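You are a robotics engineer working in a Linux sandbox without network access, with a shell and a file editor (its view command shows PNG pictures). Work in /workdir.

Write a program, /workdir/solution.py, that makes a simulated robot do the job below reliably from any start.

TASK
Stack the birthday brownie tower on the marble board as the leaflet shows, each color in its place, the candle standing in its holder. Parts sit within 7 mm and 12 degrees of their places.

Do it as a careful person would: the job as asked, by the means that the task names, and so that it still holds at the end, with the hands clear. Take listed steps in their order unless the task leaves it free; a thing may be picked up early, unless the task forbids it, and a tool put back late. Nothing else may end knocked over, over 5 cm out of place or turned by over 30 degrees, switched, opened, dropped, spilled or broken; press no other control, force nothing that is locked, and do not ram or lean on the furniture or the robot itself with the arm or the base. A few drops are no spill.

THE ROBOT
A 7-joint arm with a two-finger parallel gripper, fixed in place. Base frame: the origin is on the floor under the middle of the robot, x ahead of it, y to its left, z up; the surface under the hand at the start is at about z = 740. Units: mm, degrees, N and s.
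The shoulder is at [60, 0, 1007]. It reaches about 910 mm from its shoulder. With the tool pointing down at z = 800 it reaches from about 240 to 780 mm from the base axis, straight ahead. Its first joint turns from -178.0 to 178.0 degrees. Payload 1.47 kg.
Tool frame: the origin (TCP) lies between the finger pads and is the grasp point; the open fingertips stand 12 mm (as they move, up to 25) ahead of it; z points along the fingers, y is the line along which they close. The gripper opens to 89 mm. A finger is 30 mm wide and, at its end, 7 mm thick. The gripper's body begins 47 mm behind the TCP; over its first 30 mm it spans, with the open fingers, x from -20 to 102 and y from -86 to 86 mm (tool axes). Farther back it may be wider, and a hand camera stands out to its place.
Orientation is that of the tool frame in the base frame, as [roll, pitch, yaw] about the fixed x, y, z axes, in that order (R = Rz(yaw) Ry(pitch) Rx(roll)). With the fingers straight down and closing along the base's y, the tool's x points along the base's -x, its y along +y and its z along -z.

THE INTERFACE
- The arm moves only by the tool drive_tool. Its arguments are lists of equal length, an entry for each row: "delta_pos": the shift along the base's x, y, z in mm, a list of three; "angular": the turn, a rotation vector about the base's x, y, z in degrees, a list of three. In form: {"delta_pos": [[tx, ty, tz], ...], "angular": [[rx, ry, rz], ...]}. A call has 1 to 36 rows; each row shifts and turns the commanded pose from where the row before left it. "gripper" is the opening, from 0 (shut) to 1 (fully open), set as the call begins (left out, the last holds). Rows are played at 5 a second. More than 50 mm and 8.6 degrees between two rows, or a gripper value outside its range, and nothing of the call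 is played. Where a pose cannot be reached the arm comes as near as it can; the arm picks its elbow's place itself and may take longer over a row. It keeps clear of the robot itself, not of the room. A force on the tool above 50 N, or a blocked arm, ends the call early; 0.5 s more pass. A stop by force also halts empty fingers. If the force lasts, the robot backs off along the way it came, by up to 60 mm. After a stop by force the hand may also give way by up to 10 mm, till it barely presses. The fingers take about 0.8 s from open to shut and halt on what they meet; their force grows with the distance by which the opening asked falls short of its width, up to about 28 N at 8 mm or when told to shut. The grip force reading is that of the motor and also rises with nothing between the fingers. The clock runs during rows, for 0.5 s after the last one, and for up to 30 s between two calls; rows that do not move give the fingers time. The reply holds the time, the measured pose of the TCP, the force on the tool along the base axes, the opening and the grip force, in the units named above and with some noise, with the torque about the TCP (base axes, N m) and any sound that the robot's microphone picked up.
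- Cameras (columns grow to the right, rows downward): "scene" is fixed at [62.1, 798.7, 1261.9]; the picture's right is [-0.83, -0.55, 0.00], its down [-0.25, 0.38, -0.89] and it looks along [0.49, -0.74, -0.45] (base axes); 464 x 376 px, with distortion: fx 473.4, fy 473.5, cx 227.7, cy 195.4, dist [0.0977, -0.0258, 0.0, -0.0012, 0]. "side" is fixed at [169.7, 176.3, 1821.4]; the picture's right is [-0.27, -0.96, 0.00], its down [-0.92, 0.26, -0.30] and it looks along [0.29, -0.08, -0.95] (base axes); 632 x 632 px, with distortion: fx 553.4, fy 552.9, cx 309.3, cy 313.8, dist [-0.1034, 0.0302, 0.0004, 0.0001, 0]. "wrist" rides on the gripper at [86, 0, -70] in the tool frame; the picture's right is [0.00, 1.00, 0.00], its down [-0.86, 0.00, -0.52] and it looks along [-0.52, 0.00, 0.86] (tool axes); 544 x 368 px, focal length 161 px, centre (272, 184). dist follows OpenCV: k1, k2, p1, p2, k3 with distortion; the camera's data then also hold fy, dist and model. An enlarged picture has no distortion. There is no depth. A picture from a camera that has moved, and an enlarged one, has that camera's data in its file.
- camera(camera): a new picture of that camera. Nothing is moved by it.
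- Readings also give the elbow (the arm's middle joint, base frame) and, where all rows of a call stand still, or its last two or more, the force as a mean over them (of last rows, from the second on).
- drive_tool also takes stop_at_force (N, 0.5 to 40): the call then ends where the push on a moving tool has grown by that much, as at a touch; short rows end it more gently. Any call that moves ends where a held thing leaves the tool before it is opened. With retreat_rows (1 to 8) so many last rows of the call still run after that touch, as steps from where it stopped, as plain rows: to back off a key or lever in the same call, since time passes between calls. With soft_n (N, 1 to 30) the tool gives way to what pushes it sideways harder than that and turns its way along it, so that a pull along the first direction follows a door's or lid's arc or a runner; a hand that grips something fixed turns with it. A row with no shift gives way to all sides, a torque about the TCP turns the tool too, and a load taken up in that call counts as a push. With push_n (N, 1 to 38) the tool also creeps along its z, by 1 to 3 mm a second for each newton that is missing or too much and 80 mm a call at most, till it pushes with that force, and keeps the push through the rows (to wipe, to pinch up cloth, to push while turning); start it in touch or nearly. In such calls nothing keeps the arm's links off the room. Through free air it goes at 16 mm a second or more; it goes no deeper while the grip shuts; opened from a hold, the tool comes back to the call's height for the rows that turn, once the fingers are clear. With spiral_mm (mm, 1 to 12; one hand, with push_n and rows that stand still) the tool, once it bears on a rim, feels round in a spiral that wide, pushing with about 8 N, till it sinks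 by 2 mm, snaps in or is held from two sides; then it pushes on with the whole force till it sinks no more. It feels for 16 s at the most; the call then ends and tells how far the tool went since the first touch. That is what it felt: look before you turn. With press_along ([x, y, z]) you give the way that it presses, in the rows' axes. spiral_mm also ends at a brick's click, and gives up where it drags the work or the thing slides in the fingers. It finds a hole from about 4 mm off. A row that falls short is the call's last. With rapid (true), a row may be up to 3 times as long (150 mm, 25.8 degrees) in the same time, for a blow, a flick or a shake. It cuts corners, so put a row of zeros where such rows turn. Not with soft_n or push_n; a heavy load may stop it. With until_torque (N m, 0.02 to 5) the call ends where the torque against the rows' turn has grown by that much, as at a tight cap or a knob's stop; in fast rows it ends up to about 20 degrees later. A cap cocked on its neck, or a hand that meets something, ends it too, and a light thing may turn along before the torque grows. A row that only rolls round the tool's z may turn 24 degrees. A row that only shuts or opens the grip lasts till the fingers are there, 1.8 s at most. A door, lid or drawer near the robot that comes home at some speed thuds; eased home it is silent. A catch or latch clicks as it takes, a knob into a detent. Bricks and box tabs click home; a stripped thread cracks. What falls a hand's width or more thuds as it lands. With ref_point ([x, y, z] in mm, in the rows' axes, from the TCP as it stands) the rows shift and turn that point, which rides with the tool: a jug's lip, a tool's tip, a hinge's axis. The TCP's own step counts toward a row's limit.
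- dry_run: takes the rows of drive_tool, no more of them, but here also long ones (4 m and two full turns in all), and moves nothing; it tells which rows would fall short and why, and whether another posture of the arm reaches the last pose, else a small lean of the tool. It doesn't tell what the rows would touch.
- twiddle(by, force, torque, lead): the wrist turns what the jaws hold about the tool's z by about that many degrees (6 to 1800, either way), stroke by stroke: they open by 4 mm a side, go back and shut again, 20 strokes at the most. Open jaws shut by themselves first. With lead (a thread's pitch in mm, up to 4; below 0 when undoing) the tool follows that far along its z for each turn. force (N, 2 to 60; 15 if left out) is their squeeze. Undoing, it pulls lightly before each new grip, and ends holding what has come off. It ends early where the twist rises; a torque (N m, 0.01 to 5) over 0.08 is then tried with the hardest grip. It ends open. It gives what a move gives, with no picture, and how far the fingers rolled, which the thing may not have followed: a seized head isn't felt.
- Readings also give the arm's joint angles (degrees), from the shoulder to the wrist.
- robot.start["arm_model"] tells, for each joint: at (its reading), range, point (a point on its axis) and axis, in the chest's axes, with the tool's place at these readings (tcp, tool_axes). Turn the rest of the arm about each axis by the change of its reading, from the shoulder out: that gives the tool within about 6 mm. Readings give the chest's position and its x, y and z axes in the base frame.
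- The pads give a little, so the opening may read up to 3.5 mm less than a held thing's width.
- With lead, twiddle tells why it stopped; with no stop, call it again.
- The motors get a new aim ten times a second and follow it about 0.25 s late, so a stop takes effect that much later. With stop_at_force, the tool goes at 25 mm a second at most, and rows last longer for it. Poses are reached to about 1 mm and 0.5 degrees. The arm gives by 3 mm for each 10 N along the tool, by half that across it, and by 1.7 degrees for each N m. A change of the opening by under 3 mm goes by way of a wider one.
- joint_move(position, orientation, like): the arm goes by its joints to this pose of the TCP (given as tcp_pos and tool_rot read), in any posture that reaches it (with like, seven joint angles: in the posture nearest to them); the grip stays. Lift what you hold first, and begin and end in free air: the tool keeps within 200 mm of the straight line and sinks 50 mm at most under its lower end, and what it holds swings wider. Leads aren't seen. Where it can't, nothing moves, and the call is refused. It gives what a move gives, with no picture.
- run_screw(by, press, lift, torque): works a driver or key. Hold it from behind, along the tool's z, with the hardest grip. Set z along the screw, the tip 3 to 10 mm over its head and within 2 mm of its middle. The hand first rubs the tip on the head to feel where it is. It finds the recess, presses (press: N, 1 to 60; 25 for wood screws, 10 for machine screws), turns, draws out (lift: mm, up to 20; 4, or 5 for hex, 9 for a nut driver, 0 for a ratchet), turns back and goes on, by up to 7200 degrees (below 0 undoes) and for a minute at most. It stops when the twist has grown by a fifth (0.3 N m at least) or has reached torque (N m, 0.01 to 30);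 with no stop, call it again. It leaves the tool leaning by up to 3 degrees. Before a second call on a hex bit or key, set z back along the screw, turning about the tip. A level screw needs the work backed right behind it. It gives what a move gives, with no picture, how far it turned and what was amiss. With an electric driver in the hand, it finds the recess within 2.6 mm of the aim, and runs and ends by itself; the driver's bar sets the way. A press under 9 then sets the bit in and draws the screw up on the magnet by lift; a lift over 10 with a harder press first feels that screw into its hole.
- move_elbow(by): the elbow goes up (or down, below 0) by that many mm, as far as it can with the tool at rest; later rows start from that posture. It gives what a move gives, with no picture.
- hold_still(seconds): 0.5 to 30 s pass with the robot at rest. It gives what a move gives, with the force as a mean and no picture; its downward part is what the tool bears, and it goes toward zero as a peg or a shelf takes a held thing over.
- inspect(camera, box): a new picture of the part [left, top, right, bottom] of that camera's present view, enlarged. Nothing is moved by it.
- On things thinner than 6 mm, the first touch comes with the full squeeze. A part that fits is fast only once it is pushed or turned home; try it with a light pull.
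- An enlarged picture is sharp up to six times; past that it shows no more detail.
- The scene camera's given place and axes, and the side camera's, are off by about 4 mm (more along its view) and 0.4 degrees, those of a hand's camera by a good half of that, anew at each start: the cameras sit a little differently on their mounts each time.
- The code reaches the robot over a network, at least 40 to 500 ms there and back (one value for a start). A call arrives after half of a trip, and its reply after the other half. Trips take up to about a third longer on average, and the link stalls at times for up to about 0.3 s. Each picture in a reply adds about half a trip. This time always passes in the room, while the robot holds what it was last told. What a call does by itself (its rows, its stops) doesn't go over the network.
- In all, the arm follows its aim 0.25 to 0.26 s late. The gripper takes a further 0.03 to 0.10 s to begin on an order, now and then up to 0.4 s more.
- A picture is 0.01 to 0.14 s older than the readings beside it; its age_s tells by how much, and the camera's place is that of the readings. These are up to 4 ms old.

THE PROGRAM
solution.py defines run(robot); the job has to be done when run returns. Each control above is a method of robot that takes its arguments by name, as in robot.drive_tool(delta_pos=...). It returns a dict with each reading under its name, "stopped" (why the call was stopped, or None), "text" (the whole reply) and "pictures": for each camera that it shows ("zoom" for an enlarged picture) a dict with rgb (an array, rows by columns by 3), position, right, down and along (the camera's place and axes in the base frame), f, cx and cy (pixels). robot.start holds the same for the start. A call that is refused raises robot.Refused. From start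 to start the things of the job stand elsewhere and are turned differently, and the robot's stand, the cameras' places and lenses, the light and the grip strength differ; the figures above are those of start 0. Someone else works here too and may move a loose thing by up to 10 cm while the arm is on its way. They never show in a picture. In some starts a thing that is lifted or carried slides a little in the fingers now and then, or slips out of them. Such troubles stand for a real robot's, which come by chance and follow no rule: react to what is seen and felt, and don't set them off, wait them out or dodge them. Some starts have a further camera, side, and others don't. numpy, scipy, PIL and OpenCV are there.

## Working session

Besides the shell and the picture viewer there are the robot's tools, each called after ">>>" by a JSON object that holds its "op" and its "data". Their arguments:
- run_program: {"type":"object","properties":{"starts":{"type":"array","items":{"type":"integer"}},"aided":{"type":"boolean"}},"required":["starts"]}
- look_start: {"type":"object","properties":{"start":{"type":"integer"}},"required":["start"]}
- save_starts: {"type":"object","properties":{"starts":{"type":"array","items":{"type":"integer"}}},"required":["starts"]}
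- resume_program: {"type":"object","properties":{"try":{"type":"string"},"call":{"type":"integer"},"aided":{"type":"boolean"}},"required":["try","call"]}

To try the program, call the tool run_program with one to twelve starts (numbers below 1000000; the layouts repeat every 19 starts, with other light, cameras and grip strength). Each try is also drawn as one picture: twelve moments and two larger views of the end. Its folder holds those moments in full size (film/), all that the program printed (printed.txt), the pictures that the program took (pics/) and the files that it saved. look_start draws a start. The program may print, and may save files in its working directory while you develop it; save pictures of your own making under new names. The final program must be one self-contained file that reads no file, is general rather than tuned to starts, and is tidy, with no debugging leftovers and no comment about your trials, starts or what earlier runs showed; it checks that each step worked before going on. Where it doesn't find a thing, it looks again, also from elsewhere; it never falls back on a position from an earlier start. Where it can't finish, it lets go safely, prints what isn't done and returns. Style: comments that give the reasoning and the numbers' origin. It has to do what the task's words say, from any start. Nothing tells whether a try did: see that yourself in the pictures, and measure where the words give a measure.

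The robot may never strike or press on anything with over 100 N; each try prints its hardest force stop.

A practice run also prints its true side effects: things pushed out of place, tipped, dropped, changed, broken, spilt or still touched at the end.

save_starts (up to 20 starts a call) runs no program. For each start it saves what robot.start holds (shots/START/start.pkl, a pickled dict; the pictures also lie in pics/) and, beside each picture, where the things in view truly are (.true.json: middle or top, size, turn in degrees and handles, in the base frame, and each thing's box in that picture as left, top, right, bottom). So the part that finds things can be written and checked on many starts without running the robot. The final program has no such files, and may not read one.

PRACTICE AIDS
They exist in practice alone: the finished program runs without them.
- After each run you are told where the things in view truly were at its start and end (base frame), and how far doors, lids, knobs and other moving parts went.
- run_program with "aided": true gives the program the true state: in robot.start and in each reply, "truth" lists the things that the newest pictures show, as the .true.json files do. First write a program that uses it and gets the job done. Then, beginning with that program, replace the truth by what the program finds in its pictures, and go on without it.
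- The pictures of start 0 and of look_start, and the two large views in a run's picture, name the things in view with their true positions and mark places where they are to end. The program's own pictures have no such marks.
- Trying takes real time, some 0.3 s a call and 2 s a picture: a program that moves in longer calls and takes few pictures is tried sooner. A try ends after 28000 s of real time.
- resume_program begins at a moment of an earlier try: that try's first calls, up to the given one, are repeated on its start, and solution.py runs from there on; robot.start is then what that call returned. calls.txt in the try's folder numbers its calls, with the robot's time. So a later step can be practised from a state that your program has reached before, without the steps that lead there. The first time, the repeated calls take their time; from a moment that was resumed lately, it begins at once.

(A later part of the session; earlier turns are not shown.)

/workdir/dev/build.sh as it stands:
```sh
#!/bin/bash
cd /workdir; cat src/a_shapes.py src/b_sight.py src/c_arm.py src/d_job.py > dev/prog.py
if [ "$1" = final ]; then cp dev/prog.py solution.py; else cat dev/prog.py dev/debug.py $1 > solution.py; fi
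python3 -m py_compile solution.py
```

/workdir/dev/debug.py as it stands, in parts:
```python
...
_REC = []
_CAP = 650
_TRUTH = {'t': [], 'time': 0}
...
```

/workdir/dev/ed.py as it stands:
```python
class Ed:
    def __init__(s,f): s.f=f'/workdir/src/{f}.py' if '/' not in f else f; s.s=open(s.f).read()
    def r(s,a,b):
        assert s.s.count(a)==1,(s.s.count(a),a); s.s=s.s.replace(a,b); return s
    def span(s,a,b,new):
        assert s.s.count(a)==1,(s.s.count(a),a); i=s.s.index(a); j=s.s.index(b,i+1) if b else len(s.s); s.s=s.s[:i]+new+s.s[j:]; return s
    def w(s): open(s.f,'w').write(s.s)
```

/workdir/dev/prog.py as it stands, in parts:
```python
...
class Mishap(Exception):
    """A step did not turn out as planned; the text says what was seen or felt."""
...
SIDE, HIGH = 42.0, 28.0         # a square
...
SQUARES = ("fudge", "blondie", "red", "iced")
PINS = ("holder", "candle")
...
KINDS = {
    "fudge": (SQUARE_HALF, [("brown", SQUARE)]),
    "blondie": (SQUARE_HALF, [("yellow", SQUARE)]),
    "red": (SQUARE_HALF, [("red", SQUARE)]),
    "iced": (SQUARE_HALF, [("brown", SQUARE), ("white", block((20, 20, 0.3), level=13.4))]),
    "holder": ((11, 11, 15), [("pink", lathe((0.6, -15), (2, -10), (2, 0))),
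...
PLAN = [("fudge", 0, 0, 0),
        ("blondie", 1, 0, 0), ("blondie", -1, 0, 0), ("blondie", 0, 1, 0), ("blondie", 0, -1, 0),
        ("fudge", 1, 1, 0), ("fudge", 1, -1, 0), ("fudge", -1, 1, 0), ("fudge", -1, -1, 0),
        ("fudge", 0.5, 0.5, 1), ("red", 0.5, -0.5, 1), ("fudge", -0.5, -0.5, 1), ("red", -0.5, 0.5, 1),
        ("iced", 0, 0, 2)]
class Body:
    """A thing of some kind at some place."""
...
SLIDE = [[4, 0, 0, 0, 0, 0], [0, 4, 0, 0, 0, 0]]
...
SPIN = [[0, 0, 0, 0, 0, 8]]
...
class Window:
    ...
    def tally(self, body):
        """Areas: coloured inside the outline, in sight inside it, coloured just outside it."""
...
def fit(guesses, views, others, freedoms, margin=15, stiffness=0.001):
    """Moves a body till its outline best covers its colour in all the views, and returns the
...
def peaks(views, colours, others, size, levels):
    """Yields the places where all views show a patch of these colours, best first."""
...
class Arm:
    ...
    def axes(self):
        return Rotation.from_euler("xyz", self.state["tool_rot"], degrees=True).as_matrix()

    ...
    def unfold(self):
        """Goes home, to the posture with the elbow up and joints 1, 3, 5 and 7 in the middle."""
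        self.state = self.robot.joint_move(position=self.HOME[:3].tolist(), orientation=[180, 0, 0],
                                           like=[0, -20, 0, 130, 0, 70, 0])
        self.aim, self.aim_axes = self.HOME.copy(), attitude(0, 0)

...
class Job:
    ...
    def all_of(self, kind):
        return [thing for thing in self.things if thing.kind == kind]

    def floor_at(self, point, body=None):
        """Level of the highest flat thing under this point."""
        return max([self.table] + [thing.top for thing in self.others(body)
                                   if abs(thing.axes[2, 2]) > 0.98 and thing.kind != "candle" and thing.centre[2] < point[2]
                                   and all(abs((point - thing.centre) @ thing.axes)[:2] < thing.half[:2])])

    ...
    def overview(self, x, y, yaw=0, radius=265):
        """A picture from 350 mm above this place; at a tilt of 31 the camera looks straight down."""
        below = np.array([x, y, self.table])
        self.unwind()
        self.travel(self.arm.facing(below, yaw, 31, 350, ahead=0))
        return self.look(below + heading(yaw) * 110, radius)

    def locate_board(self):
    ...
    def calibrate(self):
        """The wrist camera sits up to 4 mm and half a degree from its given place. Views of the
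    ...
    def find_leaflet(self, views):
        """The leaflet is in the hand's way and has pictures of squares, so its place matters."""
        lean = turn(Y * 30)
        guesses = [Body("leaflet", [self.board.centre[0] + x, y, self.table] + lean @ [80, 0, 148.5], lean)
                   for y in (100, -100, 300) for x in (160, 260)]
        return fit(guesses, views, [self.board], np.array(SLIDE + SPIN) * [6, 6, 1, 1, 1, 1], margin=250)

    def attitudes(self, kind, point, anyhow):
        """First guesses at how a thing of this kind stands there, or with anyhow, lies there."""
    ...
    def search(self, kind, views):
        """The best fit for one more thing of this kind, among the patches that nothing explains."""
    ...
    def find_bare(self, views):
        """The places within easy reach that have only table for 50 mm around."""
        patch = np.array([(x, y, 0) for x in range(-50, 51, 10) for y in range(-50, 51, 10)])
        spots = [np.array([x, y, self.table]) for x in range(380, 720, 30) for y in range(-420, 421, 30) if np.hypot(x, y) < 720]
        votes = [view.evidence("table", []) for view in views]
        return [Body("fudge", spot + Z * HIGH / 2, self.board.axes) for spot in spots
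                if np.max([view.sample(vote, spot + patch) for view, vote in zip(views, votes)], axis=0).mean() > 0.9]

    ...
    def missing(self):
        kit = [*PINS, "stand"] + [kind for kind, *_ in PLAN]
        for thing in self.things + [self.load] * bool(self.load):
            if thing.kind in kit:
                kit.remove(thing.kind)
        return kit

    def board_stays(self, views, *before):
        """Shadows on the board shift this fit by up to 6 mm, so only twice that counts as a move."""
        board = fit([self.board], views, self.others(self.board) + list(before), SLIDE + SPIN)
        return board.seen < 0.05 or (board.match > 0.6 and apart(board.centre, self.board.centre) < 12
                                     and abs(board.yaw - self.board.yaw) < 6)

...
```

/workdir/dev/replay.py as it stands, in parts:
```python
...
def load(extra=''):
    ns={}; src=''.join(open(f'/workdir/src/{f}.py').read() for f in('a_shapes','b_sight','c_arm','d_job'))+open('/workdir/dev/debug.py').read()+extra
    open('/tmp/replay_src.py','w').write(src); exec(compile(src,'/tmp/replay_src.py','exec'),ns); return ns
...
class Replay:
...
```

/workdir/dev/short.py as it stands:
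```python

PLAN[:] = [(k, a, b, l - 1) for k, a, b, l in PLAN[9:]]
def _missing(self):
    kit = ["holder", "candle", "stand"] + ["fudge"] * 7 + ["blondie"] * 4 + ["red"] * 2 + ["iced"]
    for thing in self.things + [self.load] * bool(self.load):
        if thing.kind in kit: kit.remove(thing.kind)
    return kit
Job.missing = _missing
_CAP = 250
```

View /tmp/m.png

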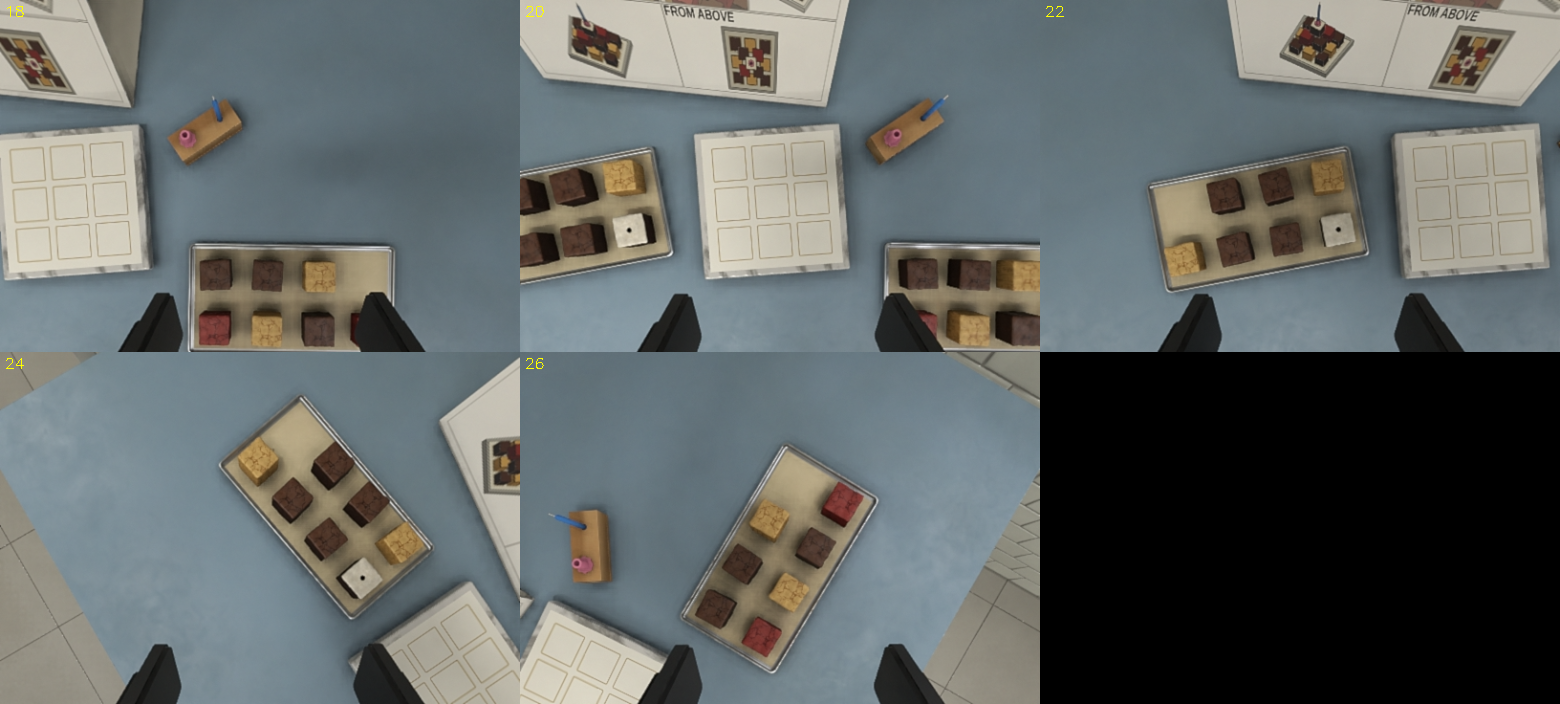

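```bash
cd /workdir && cat > /tmp/e.py <<'E'
import sys; sys.path.insert(0,'/workdir/dev')
from ed import Ed
Ed('a_shapes').r('''the share of the outline that was in sight''','''the share of the outline that the best view had in sight''').w()
Ed('b_sight').r('''    coloured, in_sight, spilt = np.mean([window.tally(body) for window in windows], axis=0)
    body.match, body.seen = coloured / (in_sight + spilt + 1e-6), in_sight
''','''    coloured, in_sight, spilt = np.transpose([window.tally(body) for window in windows])
    body.match, body.seen = coloured.sum() / (in_sight.sum() + spilt.sum() + 1e-6), in_sight.max()
''').w()
e=Ed('d_job')
e.span('''    def search(self, kind, views):''','''    def find_bare(''','''    def search(self, kind, views, least):
        """The best fit for one more thing of this kind among the patches that nothing explains, if
        it is at least that good. Half an outline would fit many things, so it counts for less."""
        colours = {colour for colour, _ in KINDS[kind][1]}
        size = {"holder": 12, "candle": 3, "stand": 60}.get(kind, 30)
        levels = self.table + (np.arange(4, 150, 8) if kind in PINS else np.arange(16, 110, 14))
        best = None
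        for point in itertools.islice(peaks(views, colours, self.things, size, levels), 5):
            if kind in PINS:
                # They are too small to judge from so high up, and nothing else has their colours.
                return Body(kind, point)
            if kind in SQUARES:
                # Height is told poorly from here, so it is taken from what lies beneath; trays are 4 mm thick.
                point[2] = max(self.floor_at(point), self.table + 4) + HIGH / 2
            for anyhow in (False, True)[:1 if kind == "stand" else 2]:
                body = fit(self.attitudes(kind, point, anyhow), views, self.things, SLIDE + SPIN, margin=40)
                quality = body.match * min(1, body.seen / 0.8)
                # At first all lies as it was laid out. What turns up later may have tumbled.
                body.sure = kind == "stand" or (quality > 0.8 and not anyhow and not self.bare)
                if quality > 0.83:
                    return body
                if quality > least:
                    best, least = body, quality
        return best

''')
e.span('''        side = 1 if self.arm.aim[1] > 0 else -1
''','''        if not self.board_stays(views):''','''        views = [self.overview(*place) for place in ((450, -250, -60), (560, -260), (560, 0), (560, 260), (450, 250, 60))]
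''')
e.span('''        # Where something is missing, there are further''','''        self.bare = self.bare or''','''        # Clear finds come first, so that the wooden stand isn't taken for a blondie. Where something
        # is still missing after that, there are further views from the far side.
        for least, places in ((0.8, []), (0.4, [(680, 250), (680, -250)])):
            views += [self.overview(*place) for place in places]
            for kind in self.missing():
                body = self.search(kind, views, 0.6 if kind == "stand" else least)
                if body:
                    self.things.append(body)
            if not self.missing():
                break
''')
e.r('''kit = [*PINS, "stand"] + [kind for kind, *_ in PLAN]''','''kit = [*PINS, *(kind for kind, *_ in PLAN), "stand"]''')
e.r('''(0.5 if body.kind in PINS else 0.75)''','''(0.75 if body.kind in SQUARES else 0.5)''')
e.r('''        if found.match < 0.6:
            raise Mishap(f"the {body.kind} is not where it seemed to be")''','''        if found.match < (0.8 if body.kind in SQUARES[:3] else 0.6):
            raise Mishap(f"the {body.kind} is not where it seemed to be")''')
e.w()
E
python3 /tmp/e.py; sed -i 's/kit = \["holder", "candle", "stand"\] + \(.*\)/kit = ["holder", "candle"] + \1 + ["stand"]/' dev/short.py
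cat > dev/sv.py <<'E'
"""first survey of recorded runs, redone with the present sources on the recorded overviews"""
import sys,pickle,os,numpy as np; sys.path.insert(0,'/workdir/dev')
from multiprocessing import Pool
def one(run):
    from replay import load,Replay
    ns=load(); r=Replay(run); job=ns['Job'](r); T=r.start['truth']
    try: job.arm.unfold(); job.locate_board(); job.calibrate()
    except BaseException as e: return f'{run} skip {e}'
    V=[]; arm=job.arm
    for n,k,rep in r.rec[r.i:]:
        if n=='dry_run': break
        if 'tcp_pos' in rep: arm.state=rep
        if rep.get('pictures'):
            V.append(ns['View'](rep['pictures']['zoom'],arm.position+arm.axes@arm.lens,arm.sight@arm.axes.T,arm.white['wrist'],ns['hand_boxes'](arm.position,arm.axes,arm.width)[0]))
    job.things.append(job.find_leaflet(V)); Q=[]
    for least in (.8,.4):
        for kind in job.missing():
            b=job.search(kind,V,.6 if kind=='stand' else least)
            if b: job.things.append(b)
        if least==.8: late=job.missing()
    worst=0; o=''
    for b in job.things[2:]:
        c=[t for t in T if ns['_NAME'].get(t['name'])==b.kind]
        if c:
            e=min(ns['apart'](b.centre,t['centre']) for t in c)
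            if b.kind!='holder': worst=max(worst,e)
            if e>8: o+=f' BAD {b.kind} {e:.0f}'
    h=[t for t in T if t['name']=='candle holder'][0]['centre']; s=job.all_of('stand')
    sq=[b for b in job.things if b.kind in ns['SQUARES']]
    return f"{run} v{len(V)} worst {worst:.1f} minq {min(b.match*min(1,b.seen/.8) for b in sq):.2f} unsure {sum(not b.sure for b in sq)} late {late} miss {job.missing()} stand "+(f"{ns['apart'](s[0].centre,h):.0f} m{s[0].match:.2f} s{s[0].seen:.2f}" if s else '-')+o
if __name__=='__main__':
    os.chdir('/tmp')
    with Pool(4) as p:
        for l in p.imap(one,sys.argv[1:]): print(l)
E
nproc; time python3 dev/sv.py $(ls runs | grep '^0\(16\|17\|18\|19\|20\|21\|24\|25\)') 2>&1 | cut -c1-150
```

```text
2
016_start17 v5 worst 2.5 minq 0.87 unsure 0 late [] miss [] stand 25 m0.77 s0.93
016_start22 v3 worst 3.4 minq 0.55 unsure 1 late ['blondie'] miss [] stand 27 m0.75 s1.01
017_start11 v5 worst 2.0 minq 0.80 unsure 0 late [] miss [] stand 29 m0.78 s0.87
017_start14 v3 worst 2.5 minq 0.86 unsure 0 late ['blondie'] miss [] stand 27 m0.80 s0.96
017_start15 v5 worst 4.0 minq 0.76 unsure 1 late ['iced'] miss [] stand 24 m0.78 s0.94
018_start100 v3 worst 5.6 minq 0.83 unsure 0 late [] miss [] stand 30 m0.78 s0.86
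018_start101 v3 worst 2.8 minq 0.85 unsure 0 late ['blondie'] miss [] stand 27 m0.80 s0.89
018_start102 v3 worst 3.1 minq 0.84 unsure 0 late ['blondie'] miss [] stand 28 m0.79 s0.90
018_start103 v3 worst 3.3 minq 0.83 unsure 0 late [] miss [] stand 25 m0.76 s0.82
018_start104 v3 worst 3.0 minq 0.65 unsure 1 late ['blondie', 'red'] miss [] stand 29 m0.77 s0.86
018_start105 v3 worst 2.7 minq 0.57 unsure 1 late ['blondie', 'red'] miss ['red'] stand 28 m0.78 s0.90
019_start114 v3 worst 2.7 minq 0.64 unsure 2 late ['blondie', 'iced'] miss [] stand 28 m0.78 s0.89
019_start115 v3 worst 2.9 minq 0.61 unsure 1 late ['blondie'] miss [] stand 26 m0.83 s0.90
019_start117 v3 worst 4.5 minq 0.87 unsure 0 late ['blondie'] miss ['blondie'] stand 25 m0.77 s0.93
020_start120 v3 worst 2.9 minq 0.75 unsure 1 late ['blondie'] miss [] stand 25 m0.79 s0.87
020_start126 v5 worst 2.3 minq 0.81 unsure 0 late [] miss [] stand 29 m0.80 s0.99
021_start120 v3 worst 2.7 minq 0.73 unsure 1 late ['blondie'] miss [] stand 27 m0.78 s0.88
021_start133 v3 worst 5.7 minq 0.71 unsure 2 late ['blondie', 'iced'] miss [] stand 30 m0.78 s0.90
021_start134 v3 worst 1.9 minq 0.73 unsure 1 late ['blondie'] miss [] stand 28 m0.79 s0.92
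021_start135 v3 worst 1.3 minq 0.90 unsure 0 late ['blondie'] miss [] stand 28 m0.77 s1.00
021_start136 v5 worst 2.4 minq 0.85 unsure 0 late ['blondie'] miss [] stand 24 m0.83 s0.92
021_start137 v5 worst 3.5 minq 0.86 unsure 0 late [] miss [] stand 28 m0.79 s0.97
024_start136 v5 worst 2.4 minq 0.85 unsure 0 late ['blondie'] miss [] stand 25 m0.82 s1.00
024_start145 v3 worst 3.5 minq 0.82 unsure 0 late ['red'] miss ['red'] stand 27 m0.78 s0.92
024_start149 v3 worst 4.9 minq 0.81 unsure 2 late ['blondie'] miss [] stand 31 m0.77 s0.87
025_start152 v3 worst 6.5 minq 0.53 unsure 2 late ['blondie', 'iced'] miss [] stand 29 m0.73 s1.00
025_start153 v3 worst 2.8 minq 0.85 unsure 0 late [] miss [] stand 29 m0.76 s0.91
025_start154 v3 worst 5.0 minq 0.79 unsure 1 late ['blondie', 'fudge'] miss [] stand 27 m0.79 s0.89
025_start156 v5 worst 3.1 minq 0.84 unsure 0 late [] miss [] stand 30 m0.79 s0.98
025_start163 v3 worst 2.9 minq 0.55 unsure 3 late ['blondie', 'red', 'iced'] miss [] stand 29 m0.78 s0.87
025_start165 v5 worst 2.7 minq 0.86 unsure 0 late [] miss [] stand 28 m0.77 s0.91
real	1m17.282s
user	2m29.945s
sys	0m2.385s
```

```bash
cd /workdir && sed -i 's/size, levels), 5):/size, levels), 8):/' src/d_job.py && python3 dev/sv.py 021_start136 025_start165 017_start15 && python3 dev/replay.py 025_start165 | tail -3 && sed -i 's/^_CAP = 650/_CAP = 800/' dev/debug.py && dev/build.sh
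```

```text
021_start136 v5 worst 2.4 minq 0.85 unsure 0 late ['blondie'] miss [] stand 24 m0.84 s0.91
025_start165 v5 worst 2.7 minq 0.86 unsure 0 late [] miss [] stand 29 m0.77 s0.97
017_start15 v5 worst 4.0 minq 0.76 unsure 1 late ['iced'] miss [] stand 24 m0.78 s0.94
SystemExit: diverged at 17: hold_still

calls 17 t 31 cpu 0
```

>>> {"op": "run_program", "data": {"starts": [165,156,166,167,169,170], "aided": true}}

```text
start 165: the program ran to its end; ended at 543 s after 381 calls; force stops 0; side effects: none; picture: runs/026_start165/film.png
truly, at the start (base frame, mm): marble board middle [629.0, 12.0, 749.0], turned -86.0 degrees; fudge brownie middle [574.0, 280.0, 758.0], turned -81.0 degrees; blondie middle [522.0, -342.0, 758.0], turned -91.0 degrees; blondie middle [547.0, 423.0, 758.0], turned -78.0 degrees; blondie middle [447.0, -267.0, 758.0], turned -93.0 degrees; blondie middle [662.0, 222.0, 758.0], turned -83.0 degrees; fudge brownie middle [525.0, -196.0, 758.0], turned -88.0 degrees; fudge brownie middle [635.0, 365.0, 758.0], turned -78.0 degrees; fudge brownie middle [446.0, -340.0, 758.0], turned -91.0 degrees; fudge brownie middle [561.0, 352.0, 758.0], turned -76.0 degrees; red velvet square middle [444.0, -413.0, 758.0], turned -91.0 degrees; fudge brownie middle [649.0, 294.0, 758.0], turned -75.0 degrees; fudge brownie middle [523.0, -269.0, 758.0], turned -94.0 degrees; red velvet square middle [449.0, -194.0, 758.0], turned -91.0 degrees; iced square middle [587.0, 208.0, 758.0], turned -80.0 degrees; candle holder middle [715.0, -157.0, 762.0], turned -56.0 degrees
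truly, at the end (base frame, mm): marble board middle [629.0, 12.0, 749.0], turned -86.0 degrees; fudge brownie middle [690.0, -45.0, 772.0], turned -87.0 degrees; blondie middle [627.0, 70.0, 772.0], turned -177.0 degrees; blondie middle [632.0, -47.0, 772.0], turned 3.0 degrees; blondie middle [571.0, 8.0, 772.0], turned -87.0 degrees; blondie middle [685.0, 14.0, 772.0], turned -87.0 degrees; fudge brownie middle [683.0, 74.0, 772.0], turned -87.0 degrees; fudge brownie middle [657.0, 42.0, 800.0], turned -86.0 degrees; fudge brownie middle [603.0, -18.0, 800.0], turned 3.0 degrees; fudge brownie middle [575.0, -51.0, 772.0], turned -87.0 degrees; red velvet square middle [600.0, 42.0, 800.0], turned -87.0 degrees; fudge brownie middle [631.0, 12.0, 772.0], turned -87.0 degrees; fudge brownie middle [569.0, 69.0, 772.0], turned -86.0 degrees; red velvet square middle [658.0, -15.0, 800.0], turned -176.0 degrees; iced square middle [627.0, 11.0, 828.0], turned -87.0 degrees; candle holder middle [628.0, 11.0, 842.0], turned -8.0 degrees
Looking again (Mishap): the iced is no longer where it was
The tower stands, with holder and candle.
off: 2.0 2.2 1.1 2.3 2.4 1.6 4.1 4.2 2.4 1.6 1.5 0.6 3.8 2.2 1.4
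calls 380 t 542 cpu 24

start 156: the program ran to its end; ended at 703 s after 379 calls; force stops 0; side effects: none; picture: runs/026_start156/film.png
truly, at the start (base frame, mm): marble board middle [607.0, 6.0, 749.0], turned -95.0 degrees; fudge brownie middle [524.0, 266.0, 758.0], turned -92.0 degrees; blondie middle [538.0, -351.0, 758.0], turned -84.0 degrees; blondie middle [525.0, 412.0, 758.0], turned -89.0 degrees; blondie middle [455.0, -285.0, 758.0], turned -87.0 degrees; blondie middle [600.0, 192.0, 758.0], turned -94.0 degrees; fudge brownie middle [524.0, -206.0, 758.0], turned -82.0 degrees; fudge brownie middle [600.0, 338.0, 758.0], turned -89.0 degrees; fudge brownie middle [462.0, -358.0, 758.0], turned -84.0 degrees; fudge brownie middle [524.0, 339.0, 758.0], turned -87.0 degrees; red velvet square middle [469.0, -431.0, 758.0], turned -84.0 degrees; fudge brownie middle [600.0, 265.0, 758.0], turned -86.0 degrees; fudge brownie middle [531.0, -278.0, 758.0], turned -87.0 degrees; red velvet square middle [448.0, -213.0, 758.0], turned -84.0 degrees; iced square middle [524.0, 193.0, 758.0], turned -90.0 degrees; candle holder middle [731.0, -206.0, 762.0], turned -95.0 degrees
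truly, at the end (base frame, mm): marble board middle [607.0, 6.0, 749.0], turned -95.0 degrees; fudge brownie middle [658.0, -59.0, 772.0], turned -95.0 degrees; blondie middle [613.0, 62.0, 772.0], turned -5.0 degrees; blondie middle [601.0, -52.0, 772.0], turned -95.0 degrees; blondie middle [548.0, 12.0, 772.0], turned -96.0 degrees; blondie middle [663.0, 1.0, 772.0], turned -96.0 degrees; fudge brownie middle [607.0, 6.0, 772.0], turned -95.0 degrees; fudge brownie middle [547.0, -47.0, 772.0], turned -95.0 degrees; fudge brownie middle [577.0, -20.0, 800.0], turned -95.0 degrees; fudge brownie middle [640.0, 32.0, 800.0], turned -95.0 degrees; red velvet square middle [582.0, 41.0, 800.0], turned -95.0 degrees; fudge brownie middle [669.0, 60.0, 772.0], turned -96.0 degrees; fudge brownie middle [557.0, 71.0, 772.0], turned -95.0 degrees; red velvet square middle [634.0, -24.0, 800.0], turned -6.0 degrees; iced square middle [606.0, 6.0, 828.0], turned -95.0 degrees; candle holder middle [607.0, 6.0, 842.0], turned -58.0 degrees
Looking again (Mishap): stopped in row 9: the held thing left the tool; the commanded pose is now the measured one
The tower stands, with holder and candle.
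off: 0.0 0.8 2.4 1.3 1.6 2.2 3.3 3.7 2.1 2.1 1.4 0.9 4.2 1.0 0.0
calls 378 t 702 cpu 16

start 166: the program ran to its end; ended at 539 s after 380 calls; force stops 0; side effects: none; picture: runs/026_start166/film.png
truly, at the start (base frame, mm): marble board middle [578.0, -6.0, 749.0], turned -93.0 degrees; fudge brownie middle [573.0, 294.0, 758.0], turned -85.0 degrees; blondie middle [601.0, -325.0, 758.0], turned -74.0 degrees; blondie middle [558.0, 439.0, 758.0], turned -82.0 degrees; blondie middle [508.0, -276.0, 758.0], turned -76.0 degrees; blondie middle [656.0, 229.0, 758.0], turned -88.0 degrees; fudge brownie middle [561.0, -185.0, 758.0], turned -71.0 degrees; fudge brownie middle [641.0, 375.0, 758.0], turned -82.0 degrees; fudge brownie middle [528.0, -346.0, 758.0], turned -74.0 degrees; fudge brownie middle [565.0, 367.0, 758.0], turned -81.0 degrees; red velvet square middle [548.0, -416.0, 758.0], turned -74.0 degrees; fudge brownie middle [649.0, 302.0, 758.0], turned -79.0 degrees; fudge brownie middle [581.0, -255.0, 758.0], turned -77.0 degrees; red velvet square middle [488.0, -206.0, 758.0], turned -73.0 degrees; iced square middle [580.0, 222.0, 758.0], turned -84.0 degrees; candle holder middle [872.0, -45.0, 762.0], turned -101.0 degrees
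truly, at the end (base frame, mm): marble board middle [578.0, -6.0, 749.0], turned -93.0 degrees; fudge brownie middle [632.0, -69.0, 772.0], turned -93.0 degrees; blondie middle [581.0, 50.0, 772.0], turned -3.0 degrees; blondie middle [576.0, -64.0, 772.0], turned -3.0 degrees; blondie middle [520.0, -2.0, 772.0], turned -93.0 degrees; blondie middle [635.0, -9.0, 772.0], turned -93.0 degrees; fudge brownie middle [578.0, -6.0, 772.0], turned -93.0 degrees; fudge brownie middle [519.0, -63.0, 772.0], turned -93.0 degrees; fudge brownie middle [548.0, -33.0, 800.0], turned -93.0 degrees; fudge brownie middle [607.0, 21.0, 800.0], turned -93.0 degrees; red velvet square middle [552.0, 28.0, 800.0], turned -93.0 degrees; fudge brownie middle [637.0, 50.0, 772.0], turned -93.0 degrees; fudge brownie middle [525.0, 57.0, 772.0], turned -93.0 degrees; red velvet square middle [606.0, -35.0, 800.0], turned -3.0 degrees; iced square middle [576.0, -6.0, 828.0], turned -93.0 degrees; candle holder middle [576.0, -6.0, 842.0], turned -176.0 degrees
Looking again (Mishap): stopped in row 8: the held thing left the tool; the commanded pose is now the measured one
The tower stands, with holder and candle.
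off: 0.0 0.1 1.5 0.9 1.5 2.3 3.1 3.2 3.2 1.0 1.4 0.1 4.2 2.0 2.0
calls 379 t 538 cpu 16

start 167: the program ran to its end; ended at 690 s after 489 calls; force stops 0; side effects: none; picture: runs/026_start167/film.png
truly, at the start (base frame, mm): marble board middle [618.0, 20.0, 749.0], turned -89.0 degrees; fudge brownie middle [633.0, 266.0, 758.0], turned -81.0 degrees; blondie middle [557.0, -338.0, 758.0], turned -84.0 degrees; blondie middle [607.0, 409.0, 758.0], turned -78.0 degrees; blondie middle [473.0, -274.0, 758.0], turned -86.0 degrees; blondie middle [721.0, 207.0, 758.0], turned -83.0 degrees; fudge brownie middle [541.0, -193.0, 758.0], turned -81.0 degrees; fudge brownie middle [695.0, 351.0, 758.0], turned -78.0 degrees; fudge brownie middle [481.0, -346.0, 758.0], turned -84.0 degrees; fudge brownie middle [620.0, 337.0, 758.0], turned -76.0 degrees; red velvet square middle [489.0, -419.0, 758.0], turned -83.0 degrees; fudge brownie middle [708.0, 279.0, 758.0], turned -75.0 degrees; fudge brownie middle [549.0, -266.0, 758.0], turned -87.0 degrees; red velvet square middle [465.0, -201.0, 758.0], turned -83.0 degrees; iced square middle [646.0, 194.0, 758.0], turned -80.0 degrees; candle holder middle [702.0, -218.0, 762.0], turned -92.0 degrees
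truly, at the end (base frame, mm): marble board middle [618.0, 20.0, 749.0], turned -89.0 degrees; fudge brownie middle [592.0, -9.0, 800.0], turned 91.0 degrees; blondie middle [618.0, -38.0, 772.0], turned 1.0 degrees; blondie middle [618.0, 77.0, 772.0], turned 0.0 degrees; blondie middle [559.0, 18.0, 772.0], turned -89.0 degrees; blondie middle [674.0, 20.0, 772.0], turned -89.0 degrees; fudge brownie middle [619.0, 20.0, 772.0], turned -89.0 degrees; fudge brownie middle [646.0, 50.0, 800.0], turned -89.0 degrees; fudge brownie middle [676.0, -40.0, 772.0], turned -89.0 degrees; fudge brownie middle [561.0, -41.0, 772.0], turned -89.0 degrees; red velvet square middle [589.0, 51.0, 800.0], turned -89.0 degrees; fudge brownie middle [557.0, 74.0, 772.0], turned -89.0 degrees; fudge brownie middle [675.0, 79.0, 772.0], turned -89.0 degrees; red velvet square middle [647.0, -7.0, 800.0], turned 1.0 degrees; iced square middle [617.0, 19.0, 828.0], turned -89.0 degrees; candle holder middle [617.0, 19.0, 842.0], turned -47.0 degrees
Looking again (Mishap): stopped in row 10: the held thing left the tool; the commanded pose is now the measured one
Looking again (Mishap): the fudge is no longer where it was
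Looking again (Mishap): the arm fell short of its goal
The tower stands, with holder and candle.
off: 1.0 1.4 2.2 1.0 1.4 1.4 4.0 3.6 3.2 1.0 1.0 2.0 3.0 1.4 1.4
calls 488 t 690 cpu 29

start 169: the program ran to its end; ended at 560 s after 393 calls; force stops 0; side effects: none; picture: runs/026_start169/film.png
truly, at the start (base frame, mm): marble board middle [596.0, 8.0, 749.0], turned -92.0 degrees; fudge brownie middle [603.0, 300.0, 758.0], turned -87.0 degrees; blondie middle [539.0, -321.0, 758.0], turned -72.0 degrees; blondie middle [593.0, 446.0, 758.0], turned -84.0 degrees; blondie middle [444.0, -275.0, 758.0], turned -74.0 degrees; blondie middle [684.0, 233.0, 758.0], turned -90.0 degrees; fudge brownie middle [493.0, -182.0, 758.0], turned -69.0 degrees; fudge brownie middle [674.0, 378.0, 758.0], turned -84.0 degrees; fudge brownie middle [467.0, -344.0, 758.0], turned -72.0 degrees; fudge brownie middle [598.0, 373.0, 758.0], turned -83.0 degrees; red velvet square middle [490.0, -414.0, 758.0], turned -71.0 degrees; fudge brownie middle [679.0, 305.0, 758.0], turned -81.0 degrees; fudge brownie middle [516.0, -251.0, 758.0], turned -75.0 degrees; red velvet square middle [421.0, -206.0, 758.0], turned -71.0 degrees; iced square middle [608.0, 227.0, 758.0], turned -86.0 degrees; candle holder middle [863.0, -82.0, 762.0], turned -112.0 degrees
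truly, at the end (base frame, mm): marble board middle [596.0, 8.0, 749.0], turned -92.0 degrees; fudge brownie middle [654.0, -50.0, 772.0], turned -92.0 degrees; blondie middle [598.0, 65.0, 772.0], turned -2.0 degrees; blondie middle [593.0, -48.0, 772.0], turned -92.0 degrees; blondie middle [538.0, 10.0, 772.0], turned -92.0 degrees; blondie middle [651.0, 6.0, 772.0], turned -92.0 degrees; fudge brownie middle [595.0, 8.0, 772.0], turned -92.0 degrees; fudge brownie middle [626.0, 35.0, 800.0], turned -92.0 degrees; fudge brownie middle [565.0, -19.0, 800.0], turned -92.0 degrees; fudge brownie middle [533.0, -48.0, 772.0], turned -2.0 degrees; red velvet square middle [568.0, 40.0, 800.0], turned -92.0 degrees; fudge brownie middle [654.0, 67.0, 772.0], turned -92.0 degrees; fudge brownie middle [542.0, 70.0, 772.0], turned -92.0 degrees; red velvet square middle [623.0, -21.0, 800.0], turned -2.0 degrees; iced square middle [594.0, 9.0, 828.0], turned -92.0 degrees; candle holder middle [595.0, 9.0, 842.0], turned -71.0 degrees
Looking again (Mishap): the fingers met something on their way down to the fudge
The tower stands, with holder and candle.
off: 1.0 2.0 1.0 0.0 1.4 4.1 3.2 3.2 4.2 0.7 0.7 1.6 2.6 2.2 1.4
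calls 392 t 560 cpu 17

start 170: the program ran to its end; ended at 499 s after 374 calls; force stops 0; side effects: none; picture: runs/026_start170/film.png
truly, at the start (base frame, mm): marble board middle [570.0, 14.0, 749.0], turned -91.0 degrees; fudge brownie middle [571.0, 314.0, 758.0], turned -107.0 degrees; blondie middle [608.0, -341.0, 758.0], turned -91.0 degrees; blondie middle [609.0, 455.0, 758.0], turned -104.0 degrees; blondie middle [533.0, -266.0, 758.0], turned -93.0 degrees; blondie middle [625.0, 224.0, 758.0], turned -109.0 degrees; fudge brownie middle [610.0, -195.0, 758.0], turned -88.0 degrees; fudge brownie middle [663.0, 365.0, 758.0], turned -104.0 degrees; fudge brownie middle [532.0, -339.0, 758.0], turned -91.0 degrees; fudge brownie middle [590.0, 385.0, 758.0], turned -102.0 degrees; red velvet square middle [530.0, -412.0, 758.0], turned -91.0 degrees; fudge brownie middle [644.0, 294.0, 758.0], turned -100.0 degrees; fudge brownie middle [609.0, -268.0, 758.0], turned -94.0 degrees; red velvet square middle [534.0, -193.0, 758.0], turned -91.0 degrees; iced square middle [551.0, 244.0, 758.0], turned -105.0 degrees; candle holder middle [778.0, -176.0, 762.0], turned -69.0 degrees
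truly, at the end (base frame, mm): marble board middle [570.0, 14.0, 749.0], turned -91.0 degrees; fudge brownie middle [630.0, 70.0, 772.0], turned -91.0 degrees; blondie middle [570.0, 70.0, 772.0], turned -1.0 degrees; blondie middle [569.0, -44.0, 772.0], turned -91.0 degrees; blondie middle [625.0, 13.0, 772.0], turned -91.0 degrees; blondie middle [511.0, 15.0, 772.0], turned -91.0 degrees; fudge brownie middle [569.0, 14.0, 772.0], turned -91.0 degrees; fudge brownie middle [598.0, 42.0, 800.0], turned -91.0 degrees; fudge brownie middle [512.0, -45.0, 772.0], turned -91.0 degrees; fudge brownie middle [541.0, -15.0, 800.0], turned 179.0 degrees; red velvet square middle [543.0, 47.0, 800.0], turned -91.0 degrees; fudge brownie middle [629.0, -43.0, 772.0], turned -91.0 degrees; fudge brownie middle [513.0, 74.0, 772.0], turned -91.0 degrees; red velvet square middle [598.0, -15.0, 800.0], turned -1.0 degrees; iced square middle [569.0, 14.0, 828.0], turned -91.0 degrees; candle holder middle [570.0, 14.0, 842.0], turned -42.0 degrees
Looking again (Mishap): stopped in row 8: the held thing left the tool; the commanded pose is now the measured one
The tower stands, with holder and candle.
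off: 1.0 2.0 2.0 1.4 1.0 2.0 3.2 2.3 3.0 1.0 0.0 1.0 4.1 1.0 0.0
calls 373 t 499 cpu 16
```

```bash
cd /workdir; cp dev/prog.py dev/good4.py; cat > dev/moves.py <<'E'
"""for each mishap in a run: the trace lines just before, and unexpected true moves"""
import sys,pickle,numpy as np,re
for run in sys.argv[1:]:
    print('==',run)
    L=open(f'/workdir/runs/{run}/trace.txt').read().split('\n'); last=None
    for i,l in enumerate(L):
        if '!!' in l and l.split(']')[0]!=last:
            last=l.split(']')[0]
            for x in L[i-2:i+1]: print('  ',x[:175])
            nx=[x for x in L[i:i+90] if 'fit examine' in x]
            if nx: print('     next:',nx[0][:170])
E
python3 dev/moves.py 026_start165 026_start167 026_start169 025_start153
```

```text
== 026_start165
   [243 t=342]    j drive_tool [587, 207, 814] [-180, 0, 12] [10, 30, 13, 104, -9, 47, 16]
   [245 t=346]    fit refit iced [557.9, 206.5, 739.8] yaw 50.3 lean 0.0 m 0.21 s 0.62 d [-29.3, -1.9, -18.3] err [-101.1, -14.5, -18.2] 40.3 tilt 0
   [245 t=346] !! fetch the iced is no longer where it was
     next: [274 t=398]    fit examine iced [658.8, 220.8, 757.4] yaw 9.1 lean 2.1 m 0.93 s 0.95 d [0.2, 0.4, -0.6] err [-0.2, -0.2, -0.6] -0.9 tilt 0
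== 026_start167
   [38 t=73]    j drive_tool [620, 27, 839] [-180, 0, 1] [5, 26, -2, 105, 1, 49, 1]
   [38 t=73]    STOP stopped in row 10: the held thing left the tool; the commanded pose is now the measured one
   [40 t=77] !! fill stopped in row 10: the held thing left the tool; the commanded pose is now the measured one
     next: [63 t=112]    fit examine fudge [633.7, 135.4, 765.9] yaw 4.4 lean 41.9 m 0.98 s 1.06 d [-3.6, 2.0, 7.5] err [-0.3, -0.6, -1.1] -5.6 tilt 136
   [64 t=112]    j drive_tool [708, 279, 818] [-180, 0, 13] [19, 61, 9, 48, -9, 71, 13]
   [66 t=116]    fit refit fudge [678.4, 294.3, 780.4] yaw 17.6 lean 0.0 m 0.98 s 0.45 d [-30.8, 14.8, 22.0] err [16.4, 4.3, 22.4] 0.6 tilt 0
   [66 t=116] !! fetch the fudge is no longer where it was
     next: [89 t=152]    fit examine fudge [662.1, 290.5, 758.2] yaw 17.9 lean 0.5 m 0.97 s 0.94 d [-0.3, -0.5, -0.2] err [0.1, 0.5, 0.2] 0.9 tilt 0
   [245 t=355]    fit refit fudge [694.5, 351.2, 758.4] yaw 12.3 lean 0.0 m 0.98 s 0.95 d [-1.0, -0.9, 0.0] err [-0.5, 0.2, 0.4] 0.3 tilt 0
   [247 t=358]    j drive_tool [694, 349, 816] [180, 0, 13] [30, 74, -6, 26, 5, 81, 15]
   [249 t=360] !! fetch the arm fell short of its goal
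     next: [323 t=467]    fit examine fudge [498.4, 238.2, 758.9] yaw 6.0 lean 17.0 m 0.73 s 0.99 d [-1.7, -1.4, -3.5] err [-2.6, -0.8, -2.1] 38.0 tilt 90
== 026_start169
   [123 t=181]    fit refit iced [611.1, 225.2, 757.9] yaw 11.7 lean 0.0 m 0.32 s 0.91 d [1.7, -1.9, 0.0] err [-21.9, -18.8, -0.1] 9.7 tilt 0
   [125 t=182]    j drive_tool [603, 299, 793] [180, 0, 3] [34, 40, -7, 89, 6, 51, 23]
   [126 t=184] !! fetch the fingers met something on their way down to the fudge
     next: [151 t=222]    fit examine fudge [603.5, 300.3, 758.5] yaw 3.4 lean 1.3 m 0.98 s 0.97 d [-0.1, -0.1, 0.6] err [0.5, 0.3, 0.5] 0.4 tilt 0
== 025_start153
   [45 t=74]    j drive_tool [624, 60, 842] [179, 0, -2] [-10, 28, 18, 103, -12, 52, 16]
   [45 t=74]    STOP stopped in row 7: the held thing left the tool; the commanded pose is now the measured one
   [47 t=78] !! fill stopped in row 7: the held thing left the tool; the commanded pose is now the measured one
     next: [68 t=110]    fit examine blondie [590.0, 205.5, 758.5] yaw 9.0 lean 1.6 m 0.96 s 0.99 d [-0.1, -0.2, -0.1] err [-0.0, 0.5, 0.5] 0.0 tilt 0
   [106 t=166]    j drive_tool [608, -200, 842] [-180, 0, -39] [-29, 29, 11, 99, -6, 52, 22]
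   [106 t=166]    STOP stopped in row 8: the held thing left the tool; the commanded pose is now the measured one
   [108 t=169] !! fill stopped in row 8: the held thing left the tool; the commanded pose is now the measured one
     next: [129 t=203]    fit examine blondie [612.1, -343.8, 759.8] yaw -10.0 lean 3.4 m 0.95 s 0.98 d [2.0, -0.3, 1.2] err [0.1, 0.2, 1.8] 0.0 tilt 0
   [267 t=413]    j drive_tool [530, 140, 841] [180, 0, 1] [11, 13, 6, 123, -2, 44, 18]
   [267 t=413]    STOP stopped in row 8: the held thing left the tool; the commanded pose is now the measured one
   [269 t=416] !! fill stopped in row 8: the held thing left the tool; the commanded pose is now the measured one
     next: [290 t=449]    fit examine fudge [499.4, 290.7, 758.5] yaw -2.2 lean 2.4 m 0.97 s 0.89 d [-0.4, -0.9, -0.1] err [-0.6, -0.3, 0.5] 0.8 tilt 0
   [314 t=483]    j drive_tool [540, -293, 870] [-180, 0, -4] [-47, 24, 17, 103, -8, 54, -22]
   [314 t=483]    STOP stopped in row 7: the held thing left the tool; the commanded pose is now the measured one
   [316 t=487] !! fill stopped in row 7: the held thing left the tool; the commanded pose is now the measured one
     next: [337 t=522]    fit examine red [548.2, -470.9, 761.9] yaw 6.1 lean 11.1 m 0.96 s 0.98 d [0.2, 1.5, 3.3] err [0.2, 0.1, -0.1] 0.1 tilt 9
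```

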